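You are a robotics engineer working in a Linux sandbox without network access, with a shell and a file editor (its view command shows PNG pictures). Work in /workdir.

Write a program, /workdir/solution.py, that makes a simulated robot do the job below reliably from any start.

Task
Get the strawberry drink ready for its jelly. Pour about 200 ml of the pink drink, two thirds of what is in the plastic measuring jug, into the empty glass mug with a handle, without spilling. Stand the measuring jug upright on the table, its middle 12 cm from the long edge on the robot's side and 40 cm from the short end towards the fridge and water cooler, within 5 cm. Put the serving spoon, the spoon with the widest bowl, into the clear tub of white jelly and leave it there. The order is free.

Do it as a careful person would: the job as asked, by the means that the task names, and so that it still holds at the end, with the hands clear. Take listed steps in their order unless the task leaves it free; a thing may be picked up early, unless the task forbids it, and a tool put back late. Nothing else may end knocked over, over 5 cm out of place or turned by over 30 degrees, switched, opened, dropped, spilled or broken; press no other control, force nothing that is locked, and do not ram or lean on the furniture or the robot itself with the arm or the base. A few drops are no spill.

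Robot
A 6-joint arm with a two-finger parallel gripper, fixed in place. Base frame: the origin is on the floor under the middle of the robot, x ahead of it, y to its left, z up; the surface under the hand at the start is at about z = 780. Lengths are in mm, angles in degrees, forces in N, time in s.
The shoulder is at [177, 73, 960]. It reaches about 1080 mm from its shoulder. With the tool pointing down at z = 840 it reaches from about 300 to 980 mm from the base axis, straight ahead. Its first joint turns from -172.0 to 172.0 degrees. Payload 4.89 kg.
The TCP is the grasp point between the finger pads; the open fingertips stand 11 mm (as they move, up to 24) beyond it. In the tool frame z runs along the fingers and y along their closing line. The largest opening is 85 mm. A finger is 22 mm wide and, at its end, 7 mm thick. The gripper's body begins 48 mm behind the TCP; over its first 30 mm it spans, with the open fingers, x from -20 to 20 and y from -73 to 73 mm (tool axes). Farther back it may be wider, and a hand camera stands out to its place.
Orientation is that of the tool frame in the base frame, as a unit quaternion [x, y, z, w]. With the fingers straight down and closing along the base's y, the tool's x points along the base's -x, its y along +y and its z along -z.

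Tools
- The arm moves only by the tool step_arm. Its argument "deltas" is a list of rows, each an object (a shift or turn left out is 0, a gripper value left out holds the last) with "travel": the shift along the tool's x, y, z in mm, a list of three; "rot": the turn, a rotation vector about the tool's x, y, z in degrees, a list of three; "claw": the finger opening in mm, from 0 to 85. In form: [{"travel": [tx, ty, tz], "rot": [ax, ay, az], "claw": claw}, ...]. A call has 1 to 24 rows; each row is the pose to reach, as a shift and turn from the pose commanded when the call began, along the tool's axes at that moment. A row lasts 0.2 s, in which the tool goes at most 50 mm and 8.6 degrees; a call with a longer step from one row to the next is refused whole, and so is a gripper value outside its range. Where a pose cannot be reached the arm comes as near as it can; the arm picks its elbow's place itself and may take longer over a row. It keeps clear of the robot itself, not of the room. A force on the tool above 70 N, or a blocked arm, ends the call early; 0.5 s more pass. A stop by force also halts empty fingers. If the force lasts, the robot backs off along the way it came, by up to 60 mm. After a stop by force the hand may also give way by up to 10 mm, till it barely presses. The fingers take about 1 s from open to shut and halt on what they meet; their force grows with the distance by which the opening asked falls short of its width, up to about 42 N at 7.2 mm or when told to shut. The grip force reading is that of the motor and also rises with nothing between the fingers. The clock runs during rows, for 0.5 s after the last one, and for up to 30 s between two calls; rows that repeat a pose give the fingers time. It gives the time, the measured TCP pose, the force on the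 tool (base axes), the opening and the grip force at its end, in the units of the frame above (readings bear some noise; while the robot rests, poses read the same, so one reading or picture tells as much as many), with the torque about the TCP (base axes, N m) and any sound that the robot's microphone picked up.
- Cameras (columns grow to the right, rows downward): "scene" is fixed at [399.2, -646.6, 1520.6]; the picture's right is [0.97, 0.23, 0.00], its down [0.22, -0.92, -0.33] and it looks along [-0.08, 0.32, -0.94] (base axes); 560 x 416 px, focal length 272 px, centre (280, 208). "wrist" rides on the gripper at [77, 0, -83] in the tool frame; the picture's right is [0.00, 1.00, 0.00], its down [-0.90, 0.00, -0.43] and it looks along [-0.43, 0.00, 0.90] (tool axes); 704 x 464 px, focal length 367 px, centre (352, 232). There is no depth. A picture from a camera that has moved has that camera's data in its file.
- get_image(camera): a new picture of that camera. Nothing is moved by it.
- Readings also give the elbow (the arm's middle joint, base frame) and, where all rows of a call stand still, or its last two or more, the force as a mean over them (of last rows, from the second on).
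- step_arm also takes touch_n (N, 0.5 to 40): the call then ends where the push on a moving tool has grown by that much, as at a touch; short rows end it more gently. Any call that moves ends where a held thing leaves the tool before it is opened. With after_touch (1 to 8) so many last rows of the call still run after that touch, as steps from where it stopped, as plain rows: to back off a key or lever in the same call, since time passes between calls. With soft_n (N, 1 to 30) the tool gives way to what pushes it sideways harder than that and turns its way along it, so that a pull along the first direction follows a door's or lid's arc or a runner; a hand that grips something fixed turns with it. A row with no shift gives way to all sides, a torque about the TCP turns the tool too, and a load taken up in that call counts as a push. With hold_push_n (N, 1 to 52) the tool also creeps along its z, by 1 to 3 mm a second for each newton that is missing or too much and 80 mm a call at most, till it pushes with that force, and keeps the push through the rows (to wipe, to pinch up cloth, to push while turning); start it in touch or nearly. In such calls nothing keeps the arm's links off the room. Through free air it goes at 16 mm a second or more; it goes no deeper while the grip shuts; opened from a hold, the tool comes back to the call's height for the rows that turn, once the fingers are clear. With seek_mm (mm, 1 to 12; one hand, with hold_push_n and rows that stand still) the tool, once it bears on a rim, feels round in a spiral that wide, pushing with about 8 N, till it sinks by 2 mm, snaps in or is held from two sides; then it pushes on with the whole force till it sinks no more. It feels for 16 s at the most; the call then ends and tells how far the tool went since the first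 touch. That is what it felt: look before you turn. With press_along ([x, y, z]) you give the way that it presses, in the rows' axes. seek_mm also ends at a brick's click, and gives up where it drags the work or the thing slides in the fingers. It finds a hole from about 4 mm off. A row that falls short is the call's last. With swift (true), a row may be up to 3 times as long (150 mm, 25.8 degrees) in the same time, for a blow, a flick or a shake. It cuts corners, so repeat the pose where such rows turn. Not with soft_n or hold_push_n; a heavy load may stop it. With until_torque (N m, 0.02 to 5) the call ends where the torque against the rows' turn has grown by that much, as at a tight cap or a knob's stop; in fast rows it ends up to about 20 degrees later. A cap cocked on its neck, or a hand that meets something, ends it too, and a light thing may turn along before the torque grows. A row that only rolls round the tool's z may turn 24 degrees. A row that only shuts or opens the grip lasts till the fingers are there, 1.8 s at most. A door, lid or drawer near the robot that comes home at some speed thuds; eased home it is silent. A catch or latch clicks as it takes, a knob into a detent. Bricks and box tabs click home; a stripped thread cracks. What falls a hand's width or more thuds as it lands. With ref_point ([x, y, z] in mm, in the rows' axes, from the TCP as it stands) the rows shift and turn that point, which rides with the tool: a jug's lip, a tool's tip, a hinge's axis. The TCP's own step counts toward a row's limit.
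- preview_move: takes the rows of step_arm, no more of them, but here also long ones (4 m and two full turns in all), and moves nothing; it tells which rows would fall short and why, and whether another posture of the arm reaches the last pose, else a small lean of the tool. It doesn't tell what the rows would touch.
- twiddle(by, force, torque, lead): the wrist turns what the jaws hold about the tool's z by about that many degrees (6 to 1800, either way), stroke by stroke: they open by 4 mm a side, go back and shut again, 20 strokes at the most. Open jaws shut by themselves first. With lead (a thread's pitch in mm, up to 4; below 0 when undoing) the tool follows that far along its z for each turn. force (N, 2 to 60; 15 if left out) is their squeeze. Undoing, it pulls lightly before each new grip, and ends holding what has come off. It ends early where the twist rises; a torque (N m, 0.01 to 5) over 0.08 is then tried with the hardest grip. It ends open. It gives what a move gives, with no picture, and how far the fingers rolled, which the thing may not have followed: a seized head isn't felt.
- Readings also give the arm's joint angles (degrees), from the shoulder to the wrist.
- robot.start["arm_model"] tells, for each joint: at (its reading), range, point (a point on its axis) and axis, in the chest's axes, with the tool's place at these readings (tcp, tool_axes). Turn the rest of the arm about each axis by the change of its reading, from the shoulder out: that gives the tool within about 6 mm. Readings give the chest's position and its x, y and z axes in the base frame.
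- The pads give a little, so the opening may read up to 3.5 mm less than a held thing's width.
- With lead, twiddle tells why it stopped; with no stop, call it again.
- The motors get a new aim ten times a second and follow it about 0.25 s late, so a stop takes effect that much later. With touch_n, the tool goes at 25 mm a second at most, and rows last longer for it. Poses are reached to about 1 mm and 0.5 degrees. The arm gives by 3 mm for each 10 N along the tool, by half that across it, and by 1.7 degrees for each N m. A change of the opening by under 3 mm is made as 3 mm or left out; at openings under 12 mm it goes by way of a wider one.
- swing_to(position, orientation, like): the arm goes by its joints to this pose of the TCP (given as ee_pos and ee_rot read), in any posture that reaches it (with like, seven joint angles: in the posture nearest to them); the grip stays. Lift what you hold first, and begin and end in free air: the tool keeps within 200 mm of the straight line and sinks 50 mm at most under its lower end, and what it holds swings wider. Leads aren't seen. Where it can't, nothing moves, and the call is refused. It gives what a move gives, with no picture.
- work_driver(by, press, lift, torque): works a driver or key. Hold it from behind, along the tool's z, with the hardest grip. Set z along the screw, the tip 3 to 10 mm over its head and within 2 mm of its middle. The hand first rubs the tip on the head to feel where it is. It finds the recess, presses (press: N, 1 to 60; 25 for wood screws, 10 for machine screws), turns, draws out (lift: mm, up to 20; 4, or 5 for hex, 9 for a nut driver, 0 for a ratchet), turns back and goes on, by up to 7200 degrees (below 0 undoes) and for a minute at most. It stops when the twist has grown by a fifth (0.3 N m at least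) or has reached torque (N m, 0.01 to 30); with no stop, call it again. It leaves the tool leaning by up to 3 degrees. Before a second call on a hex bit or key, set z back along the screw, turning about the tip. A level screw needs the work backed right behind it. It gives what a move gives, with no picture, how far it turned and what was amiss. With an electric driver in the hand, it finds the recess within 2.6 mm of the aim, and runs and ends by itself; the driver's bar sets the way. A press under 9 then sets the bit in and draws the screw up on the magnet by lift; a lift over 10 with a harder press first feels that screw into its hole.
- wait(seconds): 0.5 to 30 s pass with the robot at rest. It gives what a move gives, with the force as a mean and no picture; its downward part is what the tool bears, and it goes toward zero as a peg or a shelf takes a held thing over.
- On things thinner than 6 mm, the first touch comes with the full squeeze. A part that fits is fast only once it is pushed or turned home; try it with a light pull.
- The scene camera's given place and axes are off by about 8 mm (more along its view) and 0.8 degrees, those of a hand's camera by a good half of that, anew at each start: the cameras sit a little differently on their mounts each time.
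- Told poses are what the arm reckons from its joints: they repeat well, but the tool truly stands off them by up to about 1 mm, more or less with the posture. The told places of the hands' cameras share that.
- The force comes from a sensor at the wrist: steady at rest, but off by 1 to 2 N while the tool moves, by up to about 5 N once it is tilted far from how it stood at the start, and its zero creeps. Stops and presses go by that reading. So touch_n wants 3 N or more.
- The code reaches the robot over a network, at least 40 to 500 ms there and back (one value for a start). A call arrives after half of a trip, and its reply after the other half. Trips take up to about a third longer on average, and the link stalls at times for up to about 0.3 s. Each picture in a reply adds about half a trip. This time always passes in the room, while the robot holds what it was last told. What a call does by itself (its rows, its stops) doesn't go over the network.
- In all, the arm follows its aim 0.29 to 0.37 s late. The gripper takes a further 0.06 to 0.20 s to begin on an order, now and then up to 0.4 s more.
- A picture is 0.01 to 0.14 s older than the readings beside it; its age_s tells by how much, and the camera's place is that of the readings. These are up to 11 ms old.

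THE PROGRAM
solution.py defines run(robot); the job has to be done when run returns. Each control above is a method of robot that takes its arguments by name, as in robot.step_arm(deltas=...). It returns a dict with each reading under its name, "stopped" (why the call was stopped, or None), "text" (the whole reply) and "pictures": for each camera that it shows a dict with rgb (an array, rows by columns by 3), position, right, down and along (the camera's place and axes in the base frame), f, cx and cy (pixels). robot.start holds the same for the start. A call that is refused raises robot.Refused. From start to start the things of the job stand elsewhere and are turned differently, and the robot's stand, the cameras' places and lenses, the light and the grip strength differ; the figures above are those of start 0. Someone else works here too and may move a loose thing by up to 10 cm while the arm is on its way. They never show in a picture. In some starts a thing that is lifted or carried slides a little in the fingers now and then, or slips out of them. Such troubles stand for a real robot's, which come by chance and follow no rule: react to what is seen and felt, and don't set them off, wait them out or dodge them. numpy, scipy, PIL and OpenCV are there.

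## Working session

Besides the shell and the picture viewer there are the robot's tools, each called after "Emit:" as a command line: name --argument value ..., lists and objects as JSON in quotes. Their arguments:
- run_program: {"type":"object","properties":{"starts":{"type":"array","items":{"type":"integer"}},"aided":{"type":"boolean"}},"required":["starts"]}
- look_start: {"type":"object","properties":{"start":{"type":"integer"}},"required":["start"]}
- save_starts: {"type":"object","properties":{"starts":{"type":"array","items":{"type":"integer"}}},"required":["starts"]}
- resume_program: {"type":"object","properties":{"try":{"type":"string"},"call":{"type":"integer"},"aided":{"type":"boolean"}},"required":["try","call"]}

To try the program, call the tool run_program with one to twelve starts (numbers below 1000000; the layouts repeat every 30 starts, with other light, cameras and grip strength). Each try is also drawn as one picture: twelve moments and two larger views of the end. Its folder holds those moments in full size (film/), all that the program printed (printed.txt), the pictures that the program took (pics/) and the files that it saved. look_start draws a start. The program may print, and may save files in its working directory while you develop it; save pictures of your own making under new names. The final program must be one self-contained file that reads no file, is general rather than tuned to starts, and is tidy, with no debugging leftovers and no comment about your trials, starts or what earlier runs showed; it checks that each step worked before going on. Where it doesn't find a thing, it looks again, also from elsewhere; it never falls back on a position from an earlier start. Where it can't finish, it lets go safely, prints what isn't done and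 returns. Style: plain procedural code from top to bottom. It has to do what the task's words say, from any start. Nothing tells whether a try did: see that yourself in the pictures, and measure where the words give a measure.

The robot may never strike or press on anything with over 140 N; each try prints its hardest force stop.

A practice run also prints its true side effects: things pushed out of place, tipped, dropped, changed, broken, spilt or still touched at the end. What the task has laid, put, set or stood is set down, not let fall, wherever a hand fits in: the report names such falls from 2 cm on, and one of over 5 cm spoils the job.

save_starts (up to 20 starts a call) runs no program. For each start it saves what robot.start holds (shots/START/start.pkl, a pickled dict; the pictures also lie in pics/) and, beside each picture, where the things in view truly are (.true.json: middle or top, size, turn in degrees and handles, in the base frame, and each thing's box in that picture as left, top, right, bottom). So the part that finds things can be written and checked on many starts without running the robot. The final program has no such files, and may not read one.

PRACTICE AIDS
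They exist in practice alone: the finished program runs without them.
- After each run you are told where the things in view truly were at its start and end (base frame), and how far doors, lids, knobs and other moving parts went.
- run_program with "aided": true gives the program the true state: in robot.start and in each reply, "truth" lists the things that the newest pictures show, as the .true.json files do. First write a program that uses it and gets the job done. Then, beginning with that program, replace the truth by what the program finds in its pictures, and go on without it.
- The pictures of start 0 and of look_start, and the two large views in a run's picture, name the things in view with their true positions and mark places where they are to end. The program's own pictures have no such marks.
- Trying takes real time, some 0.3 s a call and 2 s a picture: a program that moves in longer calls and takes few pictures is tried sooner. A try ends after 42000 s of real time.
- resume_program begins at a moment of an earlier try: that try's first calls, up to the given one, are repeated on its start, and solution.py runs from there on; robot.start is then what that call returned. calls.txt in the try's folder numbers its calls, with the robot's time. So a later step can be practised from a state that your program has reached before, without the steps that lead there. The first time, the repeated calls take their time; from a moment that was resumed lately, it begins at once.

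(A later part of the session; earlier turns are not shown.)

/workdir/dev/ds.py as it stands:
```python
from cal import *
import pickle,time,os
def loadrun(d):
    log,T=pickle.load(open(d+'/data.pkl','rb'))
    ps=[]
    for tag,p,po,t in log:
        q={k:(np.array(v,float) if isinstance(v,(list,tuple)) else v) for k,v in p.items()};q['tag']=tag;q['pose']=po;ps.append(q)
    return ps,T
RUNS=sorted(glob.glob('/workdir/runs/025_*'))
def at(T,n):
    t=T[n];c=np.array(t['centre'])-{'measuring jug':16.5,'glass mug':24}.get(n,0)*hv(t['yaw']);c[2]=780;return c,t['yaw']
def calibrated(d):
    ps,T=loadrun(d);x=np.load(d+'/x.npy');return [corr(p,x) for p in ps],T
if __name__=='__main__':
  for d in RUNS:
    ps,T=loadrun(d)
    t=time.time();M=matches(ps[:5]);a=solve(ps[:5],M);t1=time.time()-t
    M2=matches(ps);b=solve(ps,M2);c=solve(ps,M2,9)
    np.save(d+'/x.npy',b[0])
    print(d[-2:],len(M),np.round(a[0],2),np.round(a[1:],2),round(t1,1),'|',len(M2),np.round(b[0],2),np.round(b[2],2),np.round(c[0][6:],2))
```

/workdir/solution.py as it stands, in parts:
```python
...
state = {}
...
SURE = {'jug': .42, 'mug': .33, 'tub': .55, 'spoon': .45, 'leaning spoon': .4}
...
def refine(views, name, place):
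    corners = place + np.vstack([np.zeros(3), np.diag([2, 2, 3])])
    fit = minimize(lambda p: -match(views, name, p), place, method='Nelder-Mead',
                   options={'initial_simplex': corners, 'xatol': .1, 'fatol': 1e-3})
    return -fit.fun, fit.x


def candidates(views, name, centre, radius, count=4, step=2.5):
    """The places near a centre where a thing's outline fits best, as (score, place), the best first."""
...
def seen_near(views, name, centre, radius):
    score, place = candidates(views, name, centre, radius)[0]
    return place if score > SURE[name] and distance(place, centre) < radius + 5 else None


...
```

```bash
cd /workdir && cat -n solution.py | sed -n 1,420p
```

```text
     1	"""Put the serving spoon into the jelly, pour the drink into the mug and stand the jug at its place.
     2	
     3	Everything is found in the hand camera's pictures by its outline. A place is (x, y, yaw) on the
     4	table, a pose is (position, rotation matrix) of the tool. Units are mm, degrees and ml.
     5	"""
     6	import itertools
     7	
     8	import cv2
     9	import numpy as np
    10	from scipy.fft import fft2, ifft2
    11	from scipy.optimize import least_squares, minimize
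    12	from scipy.spatial.transform import Rotation
    13	
    14	UP = np.array([0., 0., 1.])
    15	DOWNWARD = np.diag([1., -1., -1.])
    16	TABLE = 780.
    17	
    18	# The arm: where its first two axes meet, its links and its joint ranges.
    19	PIVOT = np.array([60., 0., 960.])
    20	UPPER_ARM, FOREARM, WRIST_SIDE, WRIST_OUT, HAND = 425., 392., 134., 100., 242.
    21	JOINT_LOW = np.array([-170, -95, 2, -66, -170, -175])
    22	JOINT_HIGH = np.array([170, 112, 164, 273, 170, 175])
    23	CAMERA_AT, CAMERA_ALONG = np.array([77., 0., -83.]), np.array([-.43, 0., .903])
    24	FINGER_IN_PICTURE = np.array([(-150, 464), (0, 400), (90, 370), (180, 280), (255, 275), (255, 360), (225, 464)])
    25	FREE_HEIGHT = TABLE + 250
    26	
    27	# The jug, in its own frame (x towards the handle). The fingers hook through the handle.
    28	JUG_GRIP = np.array([72.5, 0., 102.])
    29	JUG_GRIP_LEAN = 15
    30	JUG_LIP = np.array([-70., 0., 145.])
    31	JUG_FLOOR = 3.
    32	JUG_CARRY = 155.
    33	MUG_HEIGHT = 132.
    34	GAUGE_TILT = 52
    35	FLOW_LEAD = 4.
    36	
    37	# The spoon, in its own frame (x towards the bowl), and how it leans from the jelly onto the tub's rim.
    38	SPOON_GRIP = np.array([15., 0., 27.])
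    39	SPOON_BOWL = np.array([93., 0., 0.])
    40	SPOON_SLOPE = 12.5
    41	BOWL_IN_TUB = np.array([55., 0., 20.])
    42	
    43	# The job.
    44	POUR_ML, POUR_SHARE = 200., 2 / 3
    45	FROM_LONG_EDGE, FROM_SHORT_END, PLACE_TOLERANCE = 120., 400., 50.
    46	
    47	state = {}
    48	
    49	
    50	class Halt(Exception):
    51	    """A step did not go as it should."""
    52	
    53	
    54	# ---------------------------------------------------------------- geometry
    55	
    56	def yawed(degrees):
    57	    return Rotation.from_euler('z', degrees, degrees=True).as_matrix()
    58	
    59	
    60	def pitched(degrees):
    61	    return Rotation.from_euler('y', degrees, degrees=True).as_matrix()
    62	
    63	
    64	def heading(degrees):
    65	    return yawed(degrees)[:, 0]
    66	
    67	
    68	def bearing(point):
    69	    """The direction in which the robot sees a point."""
    70	    return np.degrees(np.arctan2(point[1] - PIVOT[1], point[0] - PIVOT[0]))
    71	
    72	
    73	def foot(place):
    74	    return np.array([place[0], place[1], TABLE])
    75	
    76	
    77	def distance(a, b):
    78	    return float(np.hypot(a[0] - b[0], a[1] - b[1]))
    79	
    80	
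    81	def wrapped(degrees):
    82	    return (degrees + 180) % 360 - 180
    83	
    84	
    85	def joints(position, rotation):
    86	    """The six joint angles for a pose, with the elbow up; None where it is out of reach."""
    87	    tool = rotation[:, 2]
    88	    wrist = position - HAND * tool - PIVOT
    89	    radius = np.hypot(wrist[0], wrist[1])
    90	    if radius <= WRIST_SIDE:
    91	        return None
    92	    first = np.arctan2(wrist[1], wrist[0]) - np.arcsin(WRIST_SIDE / radius)
    93	    ahead, side = yawed(np.degrees(first)).T[:2]
    94	    pitch = np.arctan2(-tool @ ahead, -tool[2])
    95	    out = ahead * np.cos(pitch) - UP * np.sin(pitch)
    96	    far, high = (wrist - WRIST_OUT * out) @ ahead, (wrist - WRIST_OUT * out)[2]
    97	    bend = (far ** 2 + high ** 2 - UPPER_ARM ** 2 - FOREARM ** 2) / (2 * UPPER_ARM * FOREARM)
    98	    if abs(bend) > 1:
    99	        return None
   100	    elbow = np.arccos(bend)
   101	    shoulder = np.arctan2(far, high) - np.arctan2(FOREARM * np.sin(elbow), UPPER_ARM + FOREARM * bend)
   102	    roll = np.arctan2(rotation[:, 0] @ np.cross(out, tool), -rotation[:, 0] @ out)
   103	    return np.degrees([first, shoulder, elbow, shoulder + elbow - pitch, np.arccos(tool @ side), roll])
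   104	
   105	
   106	def leeway(*poses):
   107	    """How many degrees the joints stay off their limits at these poses; below 0 if one is out of reach."""
   108	    angles = [joints(*pose) for pose in poses]
   109	    if any(q is None for q in angles):
   110	        return -1.
   111	    return min(np.minimum(q - JOINT_LOW, JOINT_HIGH - q).min() for q in angles)
   112	
   113	
   114	def backed(pose, by):
   115	    return pose[0] - by * pose[1][:, 2], pose[1]
   116	
   117	
   118	def raised(pose, by):
   119	    return pose[0] + by * UP, pose[1]
   120	
   121	
   122	def leaned(pose, wanted=12):
   123	    """The pose, leaning away from the robot by as little as it takes to reach it with ease."""
   124	    outward = yawed(bearing(pose[0]))
   125	    for lean in range(0, 36, 3):
   126	        rotation = outward @ pitched(-lean) @ outward.T @ pose[1]
   127	        angles = joints(pose[0], rotation)
   128	        if angles is not None and angles[2] > JOINT_LOW[2] + wanted:
   129	            break
   130	    return pose[0], rotation
   131	
   132	
   133	# ---------------------------------------------------------------- moving
   134	
   135	def tool_pose():
   136	    return np.array(state['reply']['ee_pos'], float), Rotation.from_quat(state['reply']['ee_rot']).as_matrix()
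   137	
   138	
   139	def opening():
   140	    return state['reply']['gripper_width']
   141	
   142	
   143	def follow(robot, poses, **options):
   144	    """Go through poses, one to a row. Tells whether a touch that was asked for ended the move."""
   145	    for first in range(0, len(poses), 24):
   146	        position, rotation = tool_pose()
   147	        rows = [{'travel': (rotation.T @ (p - position)).tolist(),
   148	                 'rot': Rotation.from_matrix(rotation.T @ r).as_rotvec(degrees=True).tolist()}
   149	                for p, r in poses[first:first + 24]]
   150	        state['reply'] = robot.step_arm(deltas=rows, **options)
   151	        stopped = state['reply']['stopped']
   152	        if stopped and options and 'as much as was asked' in stopped:
   153	            return True
   154	        if stopped:
   155	            raise Halt(stopped)
   156	    return False
   157	
   158	
   159	def glide(robot, pose, step=45., turn=8.):
   160	    """Go straight to a pose, easing in and out, and turn the way round that the last joint allows."""
   161	    position, rotation = tool_pose()
   162	    now, then = state['reply']['joint angles'], joints(*pose)
   163	    if then is None:
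   164	        raise Halt('a pose is out of reach')
   165	    between = pose[1] @ rotation.T
   166	    spin = np.degrees(np.arctan2(between[1, 0] - between[0, 1], between[0, 0] + between[1, 1]))
   167	    spin += 360 * round(((then[0] - now[0]) - (then[5] - now[-1]) - spin) / 360)
   168	    tilt = Rotation.from_matrix(yawed(-spin) @ between).as_rotvec()
   169	    rows = 1.35 * max(np.linalg.norm(pose[0] - position) / step,
   170	                      np.hypot(spin, np.degrees(np.linalg.norm(tilt))) / turn)
   171	    legs = int(rows / 24) + 1
   172	    ramp = np.linspace(0, 1, int(rows / legs) + 2)[1:]
   173	    ramp = ramp - np.sin(2 * np.pi * ramp) / (6 * np.pi)
   174	    for leg in range(legs):
   175	        follow(robot, [(position + s * (pose[0] - position),
   176	                        yawed(s * spin) @ Rotation.from_rotvec(s * tilt).as_matrix() @ rotation)
   177	                       for s in (leg + ramp) / legs])
   178	
   179	
   180	def rise(robot, height=FREE_HEIGHT, step=30.):
   181	    pose = tool_pose()
   182	    if pose[0][2] < height - 3:
   183	        glide(robot, leaned(raised(pose, height - pose[0][2])), step)
   184	
   185	
   186	def grip(robot, width):
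   187	    state['reply'] = robot.step_arm(deltas=[{'claw': width}])
   188	
   189	
   190	def lower_to_touch(robot, height, force):
   191	    """Go down till what is held bears on something. Tells whether it did above that tool height."""
   192	    pose = tool_pose()
   193	    depth = pose[0][2] - height
   194	    return follow(robot, [raised(pose, -d) for d in np.linspace(0, depth, int(abs(depth) / 3) + 2)[1:]], touch_n=force)
   195	
   196	
   197	# ---------------------------------------------------------------- pictures
   198	
   199	def project(view, points):
   200	    rays = points - view['position']
   201	    depth = np.maximum(rays @ view['along'], 1e-3)
   202	    return np.stack([view['cx'] - .5 + view['f'] * (rays @ view['right']) / depth,
   203	                     view['cy'] - .5 + view['f'] * (rays @ view['down']) / depth], -1)
   204	
   205	
   206	def onto_table(view, pixels):
   207	    rays = view['along'] + ((pixels[:, :1] - view['cx'] + .5) * view['right']
   208	                            + (pixels[:, 1:] - view['cy'] + .5) * view['down']) / view['f']
   209	    return view['position'] + rays * (TABLE - view['position'][2]) / rays[:, 2:]
   210	
   211	
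   212	def sample(image, pixels):
   213	    where = pixels.astype(np.float32).reshape(-1, pixels.shape[-2], 2)
   214	    return cv2.remap(image, where, None, cv2.INTER_LINEAR).reshape(pixels.shape[:-1] + image.shape[2:])
   215	
   216	
   217	def grid(centre, half, step, height):
   218	    steps = np.arange(-half, half, step)
   219	    x, y = np.meshgrid(centre[0] + steps, centre[1] + steps)
   220	    return np.dstack([x, y, np.full_like(x, height)])
   221	
   222	
   223	def corrected(view, error):
   224	    """The view with the camera shifted and turned on its mount."""
   225	    axes = Rotation.from_matrix(np.column_stack([view['right'], view['down'], view['along']])).as_matrix()
   226	    right, down, along = (axes @ Rotation.from_rotvec(error[3:], degrees=True).as_matrix()).T
   227	    return dict(view, position=view['position'] + axes @ error[:3], right=right, down=down, along=along)
   228	
   229	
   230	def prepared(picture, width):
   231	    """A picture with its edges (direction as a double angle, and strength) and what the fingers leave free."""
   232	    view = {key: np.array(picture[key], float) for key in ('position', 'right', 'down', 'along', 'f', 'cx', 'cy')}
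   233	    free = np.ones(picture['rgb'].shape[:2], np.float32)
   234	    finger = FINGER_IN_PICTURE + [int(1.4 * (85 - width)), 0]
   235	    for corners in (finger, finger * [-1, 1] + [free.shape[1] + 6, 0]):
   236	        cv2.fillPoly(free, [corners], 0)
   237	    light = cv2.GaussianBlur(np.log(picture['rgb'].astype(np.float32) + 20), (0, 0), .7)
   238	    gy, gx = np.gradient(light, axis=(0, 1))
   239	    tensor = cv2.GaussianBlur(np.dstack([(gy * gy - gx * gx).sum(2), (-2 * gx * gy).sum(2),
   240	                                         (gx * gx + gy * gy).sum(2)]), (0, 0), 1.)
   241	    edges = tensor[..., :2] / (tensor[..., 2:] + 3 * np.median(tensor[..., 2][free > 0]) + 1e-9)
   242	    return dict(view, light=light, free=free, edges=edges.astype(np.float32))
   243	
   244	
   245	def snap(robot):
   246	    picture = robot.get_image(camera='wrist')['pictures']['wrist']
   247	    return corrected(prepared(picture, opening()), state['mount'])
   248	
   249	
   250	def look(robot, target, far, roll):
   251	    """Take a picture of a point from above, from that far and with the hand rolled by so much."""
   252	    for lean in range(0, 41, 5):
   253	        rotation = yawed(bearing(target)) @ pitched(-lean) @ yawed(180 + roll) @ DOWNWARD
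   254	        pose = target - rotation @ (CAMERA_AT + far * CAMERA_ALONG), rotation
   255	        if leeway(pose) > 15:
   256	            break
   257	    rise(robot)
   258	    glide(robot, pose)
   259	    return snap(robot)
   260	
   261	
   262	def grain_matches(views, step=1.5, half=14, reach=12):
   263	    """Pairs of pixels in two views that show the same patch of the table's grain."""
   264	    plane = grid(np.mean([view['position'] for view in views], 0), 650, step, TABLE)
   265	    grains, usable = [], []
   266	    for view in views:
   267	        pixels = project(view, plane)
   268	        flat = sample(view['light'].mean(2), pixels)
   269	        grains.append(cv2.GaussianBlur(flat, (0, 0), .8) - cv2.GaussianBlur(flat, (0, 0), 4))
   270	        rays = view['position'] - plane
   271	        steep = (sample(view['free'], pixels) > .99) & (rays[..., 2] > .5 * np.linalg.norm(rays, axis=2))
   272	        usable.append(cv2.erode(steep.astype(np.uint8), np.ones((2 * (half + reach) + 1,) * 2), borderValue=0))
   273	    matches = []
   274	    for i, j in itertools.combinations(range(len(views)), 2):
   275	        for row, col in 24 * np.argwhere((usable[i] & usable[j])[::24, ::24]):
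   276	            patch, around = (grains[k][row - h:row + h + 1, col - h:col + h + 1]
   277	                             for k, h in ((i, half), (j, half + reach)))
   278	            fit = cv2.matchTemplate(around, patch, cv2.TM_CCOEFF_NORMED)
   279	            _, best, _, (u, v) = cv2.minMaxLoc(fit)
   280	            if patch.std() > .05 or best < .7 or not 0 < min(u, v) <= max(u, v) < 2 * reach:
   281	                continue
   282	            fine = [(a - c) / (2 * (a - 2 * b + c) - 1e-9) for a, b, c in (fit[v, u - 1:u + 2], fit[v - 1:v + 2, u])]
   283	            shift = step * np.array([u + fine[0] - reach, v + fine[1] - reach, 0])
   284	            matches.append([i, j, *project(views[i], plane[row, col]), *project(views[j], plane[row, col] + shift)])
   285	    return np.array(matches)
   286	
   287	
   288	def mount_error(views):
   289	    """How the camera sits off its told pose: the shift and turn with which the views agree on the table."""
   290	    matches = grain_matches(views)
   291	    if len(matches) < 30:
   292	        return np.zeros(6)
   293	
   294	    def misfit(error):
   295	        gaps = np.zeros((len(matches), 3))
   296	        for k, view in enumerate(views):
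   297	            view = corrected(view, error)
   298	            first, second = matches[:, 0] == k, matches[:, 1] == k
   299	            gaps[first] += onto_table(view, matches[first, 2:4])
   300	            gaps[second] -= onto_table(view, matches[second, 4:6])
   301	        return gaps[:, :2].ravel()
   302	
   303	    return least_squares(misfit, np.zeros(6), loss='cauchy').x
   304	
   305	
   306	# ---------------------------------------------------------------- outlines
   307	
   308	def arc(x, y, z, radius_x, radius_y, first, last):
   309	    return [(x + radius_x * np.cos(a), y + radius_y * np.sin(a), z) for a in np.radians(np.linspace(first, last, 60))]
   310	
   311	
   312	def tub_contour(z, radius):
   313	    return ([(100 + radius, 0, z)] + arc(100, 64, z, radius, radius, 0, 90)
   314	            + arc(-100, 64, z, radius, radius, 90, 180) + [(-100 - radius, 0, z)])
   315	
   316	
   317	def outline(*lines):
   318	    """Points every 3 mm along some lines and along their mirror images in y, with their directions."""
   319	    points, ways = [], []
   320	    for line in map(np.array, lines):
   321	        run_up = np.r_[0, np.cumsum(np.linalg.norm(np.diff(line, axis=0), axis=1))]
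   322	        marks = np.linspace(0, run_up[-1], int(run_up[-1] / 3) + 2)
   323	        even = np.column_stack([np.interp(marks, run_up, line[:, k]) for k in range(3)])
   324	        for side in ([1, 1, 1], [1, -1, 1]):
   325	            points.append((even[1:] + even[:-1]) / 2 * side)
   326	            ways.append(np.diff(even, axis=0) / marks[1] * side)
   327	    return np.vstack(points), np.vstack(ways)
   328	
   329	
   330	SHAPES = {
   331	    'jug': [outline(arc(0, 0, 144, 58.8, 58.8, 0, 135) + [(-55, 22.5, 144), (-67, 8.5, 144), (-70, 0, 144)],
   332	                    [(62, 10.5, 135), (86, 10.5, 135), (62, 10.5, 135)], [(96, 10.5, 120), (96, 10.5, 40)])],
   333	    'mug': [outline(arc(0, 0, MUG_HEIGHT, 42.8, 42.8, 0, 180))],
   334	    'tub': [outline(tub_contour(60, 24.5)), outline(tub_contour(19, 12.5))],
   335	    'spoon': [outline(arc(93, 0, 20, 40.5, 28.5, 0, 170)),
   336	              outline([(50, 4.5, 20), (35, 4.5, 21), (0, 4.5, 16), (-125, 8.5, 3), (-133, 0, 2)])],
   337	}
   338	SHAPES['leaning spoon'] = [((points - SPOON_BOWL) @ pitched(SPOON_SLOPE).T + BOWL_IN_TUB * UP,
   339	                            ways @ pitched(SPOON_SLOPE).T) for points, ways in SHAPES['spoon']]
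   340	SYMMETRY = {'mug': 1, 'tub': 180}
   341	SURE = {'jug': .42, 'mug': .33, 'tub': .55, 'spoon': .45, 'leaning spoon': .4}
   342	CLOSE_UP = {'jug': (100, 320), 'mug': (100, 300), 'tub': (30, 400), 'spoon': (0, 380)}
   343	HELD_JUG = outline(arc(0, 0, 1, 51.5, 51.5, 15, 70), arc(91.5, 0, 31.5, 6, 10, 0, 70))
   344	JUG_INSIDE = np.mgrid[-59:60:2, -59:60:2, JUG_FLOOR + 1:145:2].reshape(3, -1).T
   345	JUG_INSIDE = JUG_INSIDE[np.hypot(JUG_INSIDE[:, 0], JUG_INSIDE[:, 1]) < 49.6 + .055 * JUG_INSIDE[:, 2]]
   346	CELL_ML = .008
   347	
   348	
   349	def response(view, points, ways):
   350	    """How well the picture's edges run along these directions at these points, and which points it shows."""
   351	    pixels = project(view, points)
   352	    steps = project(view, points + ways) - pixels
   353	    angle = 2 * np.arctan2(steps[..., 1], steps[..., 0])
   354	    edges, free = sample(view['edges'], pixels), sample(view['free'], pixels)
   355	    return free * (edges[..., 0] * np.cos(angle) + edges[..., 1] * np.sin(angle)), free
   356	
   357	
   358	def support(views, points, ways):
   359	    """The mean response along lines (the last axis of points), over the views that show them."""
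   360	    strength, seen = np.sum([np.mean(response(view, points, ways), axis=-1) for view in views], axis=0)
   361	    return strength / np.maximum(seen, .8 * min(len(views), 2.5))
   362	
   363	
   364	def match(views, name, place):
   365	    turn = yawed(place[2]).T
   366	    parts = [max(support(views, points @ turn + foot(place), ways @ turn), 1e-3) for points, ways in SHAPES[name]]
   367	    return np.prod(parts) ** (1 / len(parts))
   368	
   369	
   370	def refine(views, name, place):
   371	    corners = place + np.vstack([np.zeros(3), np.diag([2, 2, 3])])
   372	    fit = minimize(lambda p: -match(views, name, p), place, method='Nelder-Mead',
   373	                   options={'initial_simplex': corners, 'xatol': .1, 'fatol': 1e-3})
   374	    return -fit.fun, fit.x
   375	
   376	
   377	def candidates(views, name, centre, radius, count=4, step=2.5):
   378	    """The places near a centre where a thing's outline fits best, as (score, place), the best first."""
   379	    spectra = []
   380	    for points, _ in SHAPES[name]:
   381	        plane = grid(centre, 40 * np.ceil(radius / 40 + 4), step, TABLE + np.median(points[:, 2]))
   382	        field, seen = 0, 0
   383	        for view in views:
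   384	            straight, free = response(view, plane, heading(0))
   385	            field, seen = field + np.dstack([straight, response(view, plane, heading(45))[0]]), seen + free
   386	        field = cv2.GaussianBlur(field / np.maximum(seen, .8 * min(len(views), 2.5))[..., None], (0, 0), .8)
   387	        spectra.append(fft2((field @ [1, 1j]).astype(np.complex64)))
   388	    best, best_yaw = np.zeros(plane.shape[:2]), np.zeros(plane.shape[:2])
   389	    for yaw in range(0, SYMMETRY.get(name, 360), 4):
   390	        score = 1
   391	        for (points, ways), spectrum in zip(SHAPES[name], spectra):
   392	            cells = np.round(points @ yawed(yaw).T / step).astype(int)
   393	            template = np.zeros_like(spectrum)
   394	            np.add.at(template, (cells[:, 1], cells[:, 0]), (ways @ yawed(yaw).T @ [1, 1j, 0]) ** 2 / len(cells))
   395	            score = score * np.maximum(ifft2(spectrum * fft2(template).conj()).real, 0)
   396	        best_yaw[score > best] = yaw
   397	        best = np.maximum(best, score)
   398	    best[np.linalg.norm(plane[..., :2] - centre[:2], axis=2) > radius] = -1
   399	    found = []
   400	    for _ in range(count):
   401	        peak = np.unravel_index(best.argmax(), best.shape)
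   402	        found.append(refine(views, name, np.r_[plane[peak][:2], best_yaw[peak]]))
   403	        best[np.linalg.norm(plane - plane[peak], axis=2) < 20] = -1
   404	    return sorted(found, key=lambda item: -item[0])
   405	
   406	
   407	def seen_near(views, name, centre, radius):
   408	    score, place = candidates(views, name, centre, radius)[0]
   409	    return place if score > SURE[name] and distance(place, centre) < radius + 5 else None
   410	
   411	
   412	def pinkness(view, points):
   413	    light = sample(view['light'], project(view, points))
   414	    return light[..., 0] - light[..., 1]
   415	
   416	
   417	# ---------------------------------------------------------------- finding
   418	
   419	def survey(robot, roll):
   420	    """Look over the table along an arc, calibrate the camera on its grain and keep the views."""
```

```bash
cd /workdir && cat -n solution.py | sed -n 421,900p
```

```text
   421	    stations = [(5 - 16 * k, roll * (-1) ** k) for k in range(7)]
   422	    if bearing(tool_pose()[0]) < -43:
   423	        stations.reverse()
   424	    views = [look(robot, foot(PIVOT + 700 * heading(way)), 600, turn) for way, turn in stations]
   425	    for _ in range(2):
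   426	        error = mount_error(views)
   427	        state['mount'] = state['mount'] + error
   428	        views = [corrected(view, error) for view in views]
   429	    state['survey'] = views
   430	
   431	
   432	def table_corner(views):
   433	    """The corner between the table's near edge and its left end, which is the fridge's end.
   434	
   435	    Gives the corner, the direction along the table and the direction across it; or None.
   436	    """
   437	    middle = np.mean([bearing(view['position']) for view in views])
   438	    offsets, best = np.arange(250, 700, 2.), (0, 0, 0)
   439	    for way in middle + np.arange(-25, 25, .5):
   440	        across, along = heading(way), heading(way - 90)
   441	        lines = foot(PIVOT) + offsets[:, None, None] * across + np.linspace(-500, 500, 40)[:, None] * along
   442	        score = support(views, lines, along)
   443	        best = max(best, (score.max(), way, offsets[score.argmax()]))
   444	    across, along = heading(best[1]), heading(best[1] - 90)
   445	    corners = foot(PIVOT) + best[2] * across + np.arange(-1200, -300, 2.)[:, None] * along
   446	    out = np.linspace(10, 200, 30)[:, None]
   447	    end = support(views, corners[:, None] + out * across, across)
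   448	    edge = support(views, corners[:, None] + out * along, along)
   449	    score = np.minimum(end, edge)
   450	    state['debug'] = (best[0], score.max())
   451	    return (corners[(end * score).argmax()], along, across) if min(best[0], score.max()) > .25 else None
   452	
   453	
   454	def jug_goal(robot):
   455	    """Where the jug's middle is to end, as a place with the handle towards the near edge."""
   456	    for roll in (40, -55, None):
   457	        found = table_corner(state['survey'])
   458	        if found is not None:
   459	            corner, along, across = found
   460	            spot = corner + FROM_SHORT_END * along + FROM_LONG_EDGE * across
   461	            return np.r_[spot[:2], np.degrees(np.arctan2(-across[1], -across[0]))]
   462	        if roll is not None:
   463	            survey(robot, roll)
   464	    return None
   465	
   466	
   467	def close_up(robot, name, guess):
   468	    """Look at a place from two sides. Gives the thing's place if it is there or near by."""
   469	    height, far = CLOSE_UP[name]
   470	    for _ in range(2):
   471	        side = 1 if state['reply']['joint angles'][-1] < 0 else -1
   472	        views = [look(robot, foot(guess) + height * UP, far, roll * side) for roll in (40, -40)]
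   473	        place = seen_near(views, name, guess, 140)
   474	        if place is None or distance(place, guess) < 50:
   475	            break
   476	        guess = place
   477	    return place
   478	
   479	
   480	def find(robot, name):
   481	    """A thing's place now: where it was last seen, or where a survey shows it, checked from close by."""
   482	    place = close_up(robot, name, state[name]) if name in state else None
   483	    for roll in (None, 40, -55):
   484	        if place is not None:
   485	            break
   486	        if roll is not None:
   487	            survey(robot, roll)
   488	        middle = foot(PIVOT + 600 * heading(-45))
   489	        for score, guess in candidates(state['survey'], name, middle, 600, 6)[:2]:
   490	            if place is None and score > .6 * SURE[name]:
   491	                place = close_up(robot, name, guess)
   492	    if place is None:
   493	        raise LookupError(f'the {name} was not found')
   494	    state[name] = place
   495	    return place
   496	
   497	
   498	def aim(robot, name, place, grasp_for):
   499	    """Bring the open hand before a thing and look at it once more from there. Gives the grasp."""
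   500	    for _ in range(3):
   501	        grasp = grasp_for(place)
   502	        before = backed(grasp, 100)
   503	        rise(robot)
   504	        glide(robot, leaned(backed(grasp, (FREE_HEIGHT - grasp[0][2]) / -grasp[1][2, 2])))
   505	        glide(robot, before, 30)
   506	        now = seen_near([snap(robot)], name, place, 130)
   507	        if now is None:
   508	            break
   509	        state[name] = now
   510	        if distance(now, place) < 6 and abs(wrapped(now[2] - place[2])) < 5:
   511	            return grasp_for(np.r_[(now[:2] + place[:2]) / 2, now[2] + wrapped(place[2] - now[2]) / 2])
   512	        place = now
   513	    raise Halt(f'the {name} is not where it was')
   514	
   515	
   516	def withdraw(robot, width):
   517	    grip(robot, width)
   518	    state['held'] = None
   519	    glide(robot, backed(tool_pose(), 90), 20)
   520	    rise(robot)
   521	    grip(robot, 85)
   522	
   523	
   524	# ---------------------------------------------------------------- the spoon
   525	
   526	def spoon_grasp(place):
   527	    """Fingers across the spoon's neck, with the camera on the robot's side and clear of the mug."""
   528	    position = foot(place) + yawed(place[2]) @ SPOON_GRIP
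   529	    options = [leaned((position, yawed(place[2] + flip) @ DOWNWARD)) for flip in (0, 180)]
   530	    options = [pose for pose in options if leeway(pose, backed(pose, 100)) > 3]
   531	    if not options:
   532	        raise LookupError('the spoon is out of reach')
   533	    return min(options, key=lambda pose: abs(joints(*pose)[5])
   534	               + 3 * max(0, 150 - distance(position + 90 * pose[1][:, 0], state['mug'])))
   535	
   536	
   537	def spoon_drop(tub, in_hand):
   538	    """The pose that lays the bowl on the jelly and the handle on the rim of a short side."""
   539	    options = []
   540	    for yaw in (tub[2], tub[2] + 180):
   541	        nearer = -20 * (heading(yaw + 90) @ heading(bearing(tub))) * heading(yaw + 90)
   542	        bowl, spoon = foot(tub) + yawed(yaw) @ BOWL_IN_TUB + nearer, yawed(yaw) @ pitched(SPOON_SLOPE)
   543	        position, rotation = bowl + spoon @ (SPOON_GRIP - SPOON_BOWL), spoon @ in_hand
   544	        pose = position, leaned((position + 40 * UP, rotation))[1]
   545	        if leeway(pose, raised(pose, 40)) > 3:
   546	            lean = Rotation.from_matrix(pose[1] @ rotation.T).magnitude()
   547	            options.append((np.degrees(lean) + abs(joints(*pose)[5]) / 30, pose))
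   548	    if not options:
   549	        raise LookupError('the tub is out of reach')
   550	    return min(options, key=lambda option: option[0])[1]
   551	
   552	
   553	def spoon_is_in_tub(robot):
   554	    views = [look(robot, foot(state['tub']) + 30 * UP, 400, roll) for roll in (35, -35)]
   555	    tub = seen_near(views, 'tub', state['tub'], 140)
   556	    spoon = None if tub is None else seen_near(views, 'leaning spoon', tub, 110)
   557	    return spoon is not None and (np.abs((foot(spoon) - foot(tub)) @ yawed(tub[2]))[:2] < [100, 65]).all()
   558	
   559	
   560	def put_spoon_in_tub(robot):
   561	    grasp = aim(robot, 'spoon', find(robot, 'spoon'), spoon_grasp)
   562	    in_hand = yawed(-state['spoon'][2]) @ grasp[1]
   563	    grip(robot, 45)
   564	    glide(robot, grasp, 15)
   565	    grip(robot, 0)
   566	    state['held'] = ('spoon', grasp)
   567	    glide(robot, raised(grasp, 30), 10)
   568	    if not 3 < opening() < 16:
   569	        raise Halt('the fingers do not hold the spoon')
   570	    rise(robot)
   571	    drop = spoon_drop(find(robot, 'tub'), in_hand)
   572	    glide(robot, leaned(raised(drop, 170)))
   573	    glide(robot, raised(drop, 25), 25)
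   574	    if opening() < 3:
   575	        raise Halt('the spoon has left the fingers')
   576	    lower_to_touch(robot, drop[0][2] - 8, 3)
   577	    withdraw(robot, 32)
   578	    return spoon_is_in_tub(robot)
   579	
   580	
   581	# ---------------------------------------------------------------- the jug
   582	
   583	def jug_pose(origin, yaw, tilt=0.):
   584	    """The tool's pose for a jug whose foot is at origin."""
   585	    jug = yawed(yaw) @ pitched(-tilt)
   586	    return origin + jug @ JUG_GRIP, jug @ pitched(JUG_GRIP_LEAN) @ DOWNWARD
   587	
   588	
   589	def jug_grasp(place):
   590	    """The hook on the handle; a little askew where the last joint cannot turn that far."""
   591	    for skew in (0, 2, -2, 4, -4, 6, -6, 8, -8):
   592	        pose = jug_pose(foot(place) + 90 * (heading(place[2]) - heading(place[2] + skew)), place[2] + skew)
   593	        if leeway(pose, backed(pose, 150), raised(pose, JUG_CARRY)) > .7:
   594	            return pose
   595	    raise LookupError('the jug is out of reach')
   596	
   597	
   598	def pouring_pose(mug, yaw, tilt):
   599	    """The lip over the mug's mouth, as low as the jug's wall and the mug's handle let it be."""
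   600	    above_rim = np.interp(tilt, [0, 30, 52, 64, 80], [168, 108, 42, 21, 18])
   601	    lip = foot(mug) + 8 * heading(yaw) + (MUG_HEIGHT + above_rim) * UP
   602	    return jug_pose(lip - yawed(yaw) @ pitched(-tilt) @ JUG_LIP, yaw, tilt)
   603	
   604	
   605	def jug_in_hand(view):
   606	    """By how much the jug has tipped in the fingers, and its rotation and foot. Halts if it has slid."""
   607	    position, rotation = tool_pose()
   608	    fits = []
   609	    for sag in np.arange(-9, 4, .1):
   610	        jug = rotation @ DOWNWARD @ pitched(-JUG_GRIP_LEAN - sag)
   611	        origin = position - jug @ JUG_GRIP
   612	        score = response(dict(view, free=np.ones_like(view['free'])),
   613	                         HELD_JUG[0] @ jug.T + origin, HELD_JUG[1] @ jug.T)[0].mean()
   614	        fits.append((score, sag, jug, origin))
   615	    score, sag, jug, origin = max(fits, key=lambda fit: fit[0])
   616	    print(f'DEBUG hold {score:.2f} sag {sag:.1f} w {opening()} f {state["reply"]["grip_force"]}')
   617	    if score < .3 or not 17 < opening() < 25:
   618	        raise Halt('the jug has slid in the fingers')
   619	    return sag, jug, origin
   620	
   621	
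   622	def gauge(robot):
   623	    """The tilted jug's content, from where the drink's edge crosses its floor; and the jug's sag."""
   624	    view = snap(robot)
   625	    sag, jug, origin = jug_in_hand(view)
   626	    marks = np.arange(-20, 46, .5)
   627	    floor = np.array([[(x, y, JUG_FLOOR) for y in (-30, -26, -22, 22, 26, 30)] for x in marks])
   628	    pink = pinkness(view, floor @ jug.T + origin).mean(1)
   629	    fall = pink[:-6] - pink[6:]
   630	    if fall.max() < .025:
   631	        raise Halt('the drink is not seen in the jug')
   632	    level = jug[2] @ [marks[fall.argmax() + 3], 0, JUG_FLOOR]
   633	    print(f'DEBUG gauge {CELL_ML * np.count_nonzero(JUG_INSIDE @ jug[2] < level):.0f} fall {fall.max():.3f}')
   634	    return CELL_ML * np.count_nonzero(JUG_INSIDE @ jug[2] < level), sag
   635	
   636	
   637	def tilt_that_keeps(content):
   638	    tilts = np.arange(78, 49, -1)
   639	    kept = [CELL_ML * np.count_nonzero((JUG_INSIDE - JUG_LIP) @ pitched(-tilt)[2] < 0) for tilt in tilts]
   640	    return np.interp(content, kept, tilts)
   641	
   642	
   643	def pick_up_jug(robot):
   644	    grasp = aim(robot, 'jug', state['jug'], jug_grasp)
   645	    grip(robot, 50)
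   646	    glide(robot, grasp, 20)
   647	    grip(robot, 0)
   648	    state['held'] = ('jug', grasp)
   649	    glide(robot, raised(grasp, 30), 6)
   650	    jug_in_hand(snap(robot))
   651	    glide(robot, raised(grasp, JUG_CARRY), 12)
   652	    state['held'] = ('carried jug', grasp)
   653	
   654	
   655	def pouring_side(mug):
   656	    """The handle's direction for pouring: one that the arm manages with ease and has little to turn for."""
   657	    roll = state['reply']['joint angles'][-1]
   658	    options = []
   659	    for yaw in bearing(mug) + np.array([90, 105, -135, -150]):
   660	        poses = [pouring_pose(mug, yaw, tilt) for tilt in range(0, 85, 12)]
   661	        if leeway(*poses) > 8:
   662	            options.append((min(leeway(*poses), 30) - abs(joints(*poses[0])[5] - roll) / 10, yaw))
   663	    if not options:
   664	        raise LookupError('the mug is out of reach')
   665	    return max(options)[1]
   666	
   667	
   668	def pour(robot):
   669	    """Pour till the jug holds what is to stay in it. Tells whether that was reached."""
   670	    mug = state['mug']
   671	    yaw = pouring_side(mug)
   672	    inward = heading(yaw + 90) * -np.sign(heading(yaw + 90) @ heading(bearing(mug)))
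   673	    glide(robot, jug_pose(foot(mug) - 80 * heading(yaw) + 105 * inward + JUG_CARRY * UP, yaw), 30, 7)
   674	    view = snap(robot)
   675	    jug_in_hand(view)
   676	    mug = seen_near([view], 'mug', mug, 12)
   677	    if mug is None:
   678	        raise Halt('the mug is not where it was')
   679	    print('DEBUG mug', mug, state['mug'], match([view], 'mug', mug))
   680	    mug = (mug + state['mug']) / 2
   681	    glide(robot, pouring_pose(mug, yaw, 0), 30)
   682	    state['tilted'] = (mug, yaw)
   683	    follow(robot, [pouring_pose(mug, yaw, tilt) for tilt in GAUGE_TILT * np.sin(np.linspace(0, np.pi / 2, 23)[1:]) ** 2])
   684	    content, sag = gauge(robot)
   685	    keep = state.setdefault('keep', content - (POUR_ML + POUR_SHARE * content) / 2)
   686	    top = tilt_that_keeps(keep) + FLOW_LEAD - sag
   687	    for _ in range(3):
   688	        if content < keep + 14:
   689	            break
   690	        brim = max(tilt_that_keeps(content) - sag - 3, GAUGE_TILT)
   691	        tilts = np.r_[np.arange(GAUGE_TILT, brim, 2.), np.arange(brim, top, 1.), np.full(10, top),
   692	                      np.arange(top, GAUGE_TILT, -2.5), GAUGE_TILT]
   693	        print('DEBUG pour to', top, len(tilts))
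   694	        follow(robot, [pouring_pose(mug, yaw, tilt) for tilt in tilts])
   695	        content, sag = gauge(robot)
   696	        top = min(top + .7 * (tilt_that_keeps(keep) - tilt_that_keeps(content)), 84)
   697	    set_upright(robot)
   698	    return content < keep + 30
   699	
   700	
   701	def set_upright(robot):
   702	    mug, yaw = state.pop('tilted')
   703	    tool = tool_pose()[1][:, 2]
   704	    now = JUG_GRIP_LEAN + np.degrees(np.arctan2(tool @ heading(yaw), -tool[2]))
   705	    follow(robot, [pouring_pose(mug, yaw, tilt) for tilt in now * np.cos(np.linspace(0, np.pi / 2, 25)[1:]) ** 2])
   706	
   707	
   708	def free_spot(goal):
   709	    """The jug's place for that goal, moved off the mug as far as it has to be and may be."""
   710	    spot = foot(goal) - 8 * heading(goal[2])
   711	    away = spot - foot(state['mug'])
   712	    shift = max(0, 170 - np.linalg.norm(away))
   713	    if shift > PLACE_TOLERANCE + 5:
   714	        return None
   715	    return np.r_[(spot + min(shift, PLACE_TOLERANCE - 15) * away / np.linalg.norm(away))[:2], goal[2]]
   716	
   717	
   718	def set_down(robot, pose):
   719	    """Lower what is held from above a pose till the table bears it, and let go."""
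   720	    if tool_pose()[0][2] > pose[0][2] + 45:
   721	        glide(robot, (np.r_[pose[0][:2], tool_pose()[0][2]], pose[1]), 30, 7)
   722	        glide(robot, raised(pose, 35), 15)
   723	    for _ in range(2):
   724	        if not lower_to_touch(robot, pose[0][2] - 6, 4) or tool_pose()[0][2] < pose[0][2] + 3:
   725	            break
   726	    withdraw(robot, 50)
   727	
   728	
   729	def stand_jug(robot):
   730	    spot = None if state['goal'] is None else free_spot(state['goal'])
   731	    if spot is not None:
   732	        state['jug'] = spot
   733	    set_down(robot, state['held'][1] if spot is None else jug_grasp(spot))
   734	
   735	
   736	def jug_is_at_goal():
   737	    jug, goal = state['jug'], state['goal']
   738	    return goal is not None and distance(foot(jug) + 8 * heading(jug[2]), goal) < PLACE_TOLERANCE - 10
   739	
   740	
   741	def drink_is_in_mug(robot):
   742	    view = look(robot, foot(state['mug']) + 60 * UP, 330, 0)
   743	    rings = [foot(state['mug']) + np.array(arc(0, 0, z, radius, radius, 0, 360)) for z, radius in ((45, 20), (0, 110))]
   744	    inside, around = (np.median(pinkness(view, ring)) for ring in rings)
   745	    print('DEBUG pink', inside, around)
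   746	    return inside > around + .15
   747	
   748	
   749	def serve_drink(robot):
   750	    if not state['poured']:
   751	        find(robot, 'mug')
   752	    find(robot, 'jug')
   753	    if not (state['poured'] and jug_is_at_goal()):
   754	        pick_up_jug(robot)
   755	        state['poured'] = state['poured'] or pour(robot)
   756	        stand_jug(robot)
   757	        find(robot, 'jug')
   758	    return state['poured'] and (state['goal'] is None or jug_is_at_goal())
   759	
   760	
   761	# ---------------------------------------------------------------- the job
   762	
   763	def let_go_safely(robot):
   764	    """Stand what is still held on the table, and take the hand out of the way."""
   765	    held = state['held']
   766	    if held is None or opening() < 3:
   767	        state.pop('tilted', None)
   768	        withdraw(robot, 50) if tool_pose()[0][2] < FREE_HEIGHT - 80 else grip(robot, 85)
   769	        state['held'] = None
   770	    elif held[0] == 'carried jug':
   771	        if 'tilted' in state:
   772	            set_upright(robot)
   773	        stand_jug(robot)
   774	    else:
   775	        if distance(tool_pose()[0], held[1][0]) > 20:
   776	            rise(robot)
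   777	        set_down(robot, held[1])
   778	
   779	
   780	def persist(robot, step, tries=4):
   781	    """Do a step till it has checked out, letting go safely after each mishap."""
   782	    for _ in range(tries):
   783	        try:
   784	            if step(robot):
   785	                return True
   786	        except (Halt, LookupError, robot.Refused) as trouble:
   787	            print(f'{step.__name__}: {trouble}')
   788	            for _ in range(3):
   789	                try:
   790	                    let_go_safely(robot)
   791	                    break
   792	                except (Halt, LookupError, robot.Refused) as further:
   793	                    print(f'while letting go: {further}')
   794	            if isinstance(trouble, LookupError):
   795	                break
   796	    return False
   797	
   798	
   799	def get_bearings(robot):
   800	    survey(robot, -30)
   801	    state['goal'] = jug_goal(robot)
   802	    print('DEBUG goal', state['goal'], state['debug'], state['mount'])
   803	    find(robot, 'mug')
   804	    return True
   805	
   806	
   807	def run(robot):
   808	    state.clear()
   809	    state.update(reply=robot.start, mount=np.zeros(6), held=None, goal=None, poured=False)
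   810	    persist(robot, get_bearings)
   811	    spoon_done = 'mug' in state and persist(robot, put_spoon_in_tub)
   812	    jug_done = 'mug' in state and persist(robot, serve_drink, 5)
   813	    if not spoon_done:
   814	        print('Not done: the serving spoon was not seen in the tub.')
   815	    if not (state['poured'] and drink_is_in_mug(robot)):
   816	        print('Not done: the drink is not in the mug.')
   817	    if not (jug_done and jug_is_at_goal()):
   818	        print('Not done: the jug was not seen at its place.')
```

```bash
cd /workdir && cp solution.py dev/solution_v1.py && python3 - <<'E'
s=open('solution.py').read()
s=s.replace("SURE = {'jug': .42, 'mug': .33, 'tub': .55, 'spoon': .45, 'leaning spoon': .4}","SURE = {'jug': .45, 'mug': .33, 'tub': .68, 'spoon': .55, 'leaning spoon': .4}")
s=s.replace("""def seen_near(views, name, centre, radius):
    score, place = candidates(views, name, centre, radius)[0]
    return""","""def seen_near(views, name, centre, radius):
    \"\"\"The thing's place, if the views show it within a radius of where it is thought to be.\"\"\"
    score, place = max(candidates(views, name, centre, radius) + [refine(views, name, centre)], key=lambda fit: fit[0])
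    print(f'DEBUG seen {name} {score:.2f} {place.round(1)} n={len(views)} t={state["reply"]["time"]}')
    return""")
s=s.replace("middle, 600, 6)[:2]:","middle, 600, 6)[:3]:")
s=s.replace("score > .6 * SURE[name]","score > .5 * SURE[name]")
open('solution.py','w').write(s)
E
cat dev/evalper.py | head -60
```

```text
import sys;sys.path.insert(0,'/workdir/dev');sys.path.insert(0,'/workdir')
from ds import *
import solution as S
N={'jug':'measuring jug','mug':'glass mug','tub':'clear plastic tub','spoon':'serving spoon'}
for d in RUNS:
    ps,T=loadrun(d);vs=[dict(S.prepared(p,85),tag=p['tag']) for p in ps]
    x=np.zeros(6)
    for k in range(2):x=x+S.mount_error([S.corrected(v,x) for v in vs[:5]])
    vs=[S.corrected(v,x) for v in vs]
    t=time.time();f=S.table_corner(vs[:5]);g=np.array(T['table front strip']['top'])-360*hv(-135)
    print(d[-2:],'table',None if f is None else (f[0]+400*f[1]+120*f[2]-g)[:2].round(1),np.round(S.state['debug'],2),round(time.time()-t,1),(x-np.load(d+'/x.npy')).round(1))
    for n in N:
        c,y=at(T,N[n]);t=time.time()
        def rep(C):
            e=[np.linalg.norm(x[:2]-c[:2]) for s,x in C];i=next((k for k in range(len(e)) if e[k]<10),0);s,x=C[i];per_=180 if n=='tub' else 360
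            o=max([s for k,(s,x) in enumerate(C) if e[k]>12],default=0)
            return f"{'' if i==0 and e[i]<10 else 'BAD'}{s:.2f}/{o:.2f} {e[i]:.1f} {0 if n=='mug' else (x[2]-y+per_/2)%per_-per_/2:4.1f}"
        out=[rep(S.candidates(vs[:5],n,S.foot(S.PIVOT+600*hv(-45)),600,6))]
        V=[p for p in vs if p['tag']==n]
        for W in [V]+([vs[-1:]] if n=='jug' else [])+([V[:1]] if n=='mug' else []):
            out.append(rep(S.candidates(W,n,c+[30,-40,0],140)))
        print(d[-2:],n.ljust(5),' | '.join(out))
```

Emit:
run_program --starts '[0]'

```text
start 0: the program ran to its end; ended at 287 s after 140 calls; force stops 0; side effects: none; picture: runs/026_start0/film.png
truly, at the start (base frame, mm): measuring jug middle [700.0, -307.0, 852.0], turned -163.0 degrees; glass mug middle [525.0, -467.0, 846.0], turned 59.0 degrees; table front strip top [442.0, -513.0, 780.0], turned -135.0 degrees; serving spoon middle [170.0, -806.0, 791.0], turned 74.0 degrees; clear plastic tub middle [666.0, -644.0, 812.0], turned 43.0 degrees
truly, at the end (base frame, mm): measuring jug middle [689.0, -251.0, 852.0], turned 135.0 degrees; glass mug middle [525.0, -467.0, 846.0], turned 59.0 degrees; table front strip top [442.0, -513.0, 780.0], turned -135.0 degrees; serving spoon middle [172.0, -806.0, 791.0], turned 74.0 degrees; clear plastic tub middle [666.0, -644.0, 812.0], turned 43.0 degrees; coconut jelly middle [666.0, -645.0, 790.0]; artificial flower bunch middle [496.0, -839.0, 877.0], turned -135.0 degrees
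truly, parts that move: dial turns from 0 (shut) to 355 (open) degrees: 0 at the start, 0 to 0 on the way, 0 at the end
DEBUG goal [ 692.73860187 -254.52281175  135.13134694] (np.float64(0.8141452934816209), np.float64(0.7506667164542769)) [-1.66426545 -2.30176097 -4.55595709 -0.21847311 -0.57516055  0.19321849]
DEBUG seen mug 0.55 [ 516.4 -487.8   -1.4] n=2 t=34.1
DEBUG seen spoon 0.70 [ 172.  -805.8   74.1] n=2 t=43.6
DEBUG seen spoon 0.73 [ 172.  -805.4   74. ] n=1 t=47.3
DEBUG seen tub 0.44 [ 667.3 -643.7   42.1] n=2 t=67.7
DEBUG seen tub 0.45 [ 667.3 -643.5   42.7] n=2 t=72.7
DEBUG seen tub 0.44 [ 667.4 -643.7   42.1] n=2 t=77.6
DEBUG seen tub 0.45 [ 667.1 -643.4   42.7] n=2 t=116.8
DEBUG seen tub 0.45 [ 666.8 -643.3   42.7] n=2 t=121.7
DEBUG seen tub 0.46 [ 666.9 -643.4   43.3] n=2 t=126.6
DEBUG seen tub 0.45 [ 667.3 -643.2   43.3] n=2 t=171.2
DEBUG seen tub 0.45 [ 667.8 -644.3   42.7] n=2 t=176.1
DEBUG seen tub 0.45 [ 667.5 -644.    42.4] n=2 t=181.1
put_spoon_in_tub: the tub was not found
DEBUG seen mug 0.55 [ 5.162e+02 -4.882e+02 -1.000e-01] n=2 t=209.9
DEBUG seen jug 0.74 [ 716.6 -301.9  197.1] n=2 t=217.7
DEBUG seen jug 0.77 [ 718.4 -301.2  197. ] n=1 t=223.0
DEBUG hold 0.93 sag -2.7 w 20.8 f 32.9
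DEBUG hold 0.73 sag -2.9 w 20.8 f 32.6
DEBUG seen mug 0.67 [ 514.2 -483.5   -1.1] n=1 t=237.0
DEBUG mug [ 514.22842819 -483.45926014   -1.08394725] [ 5.16182176e+02 -4.88229120e+02 -1.23090388e-01] 0.6654949108282247
DEBUG hold 0.59 sag -3.1 w 20.8 f 32.5
DEBUG gauge 296 fall 0.086
DEBUG pour to 76.61925925925928 43
DEBUG hold 0.55 sag -3.3 w 21.2 f 32.7
DEBUG gauge 100 fall 0.077
DEBUG seen jug 0.73 [ 702.7 -262.4  135.4] n=2 t=283.5
Not done: the serving spoon was not seen in the tub.
DEBUG pink 0.78619623 0.16235447
```

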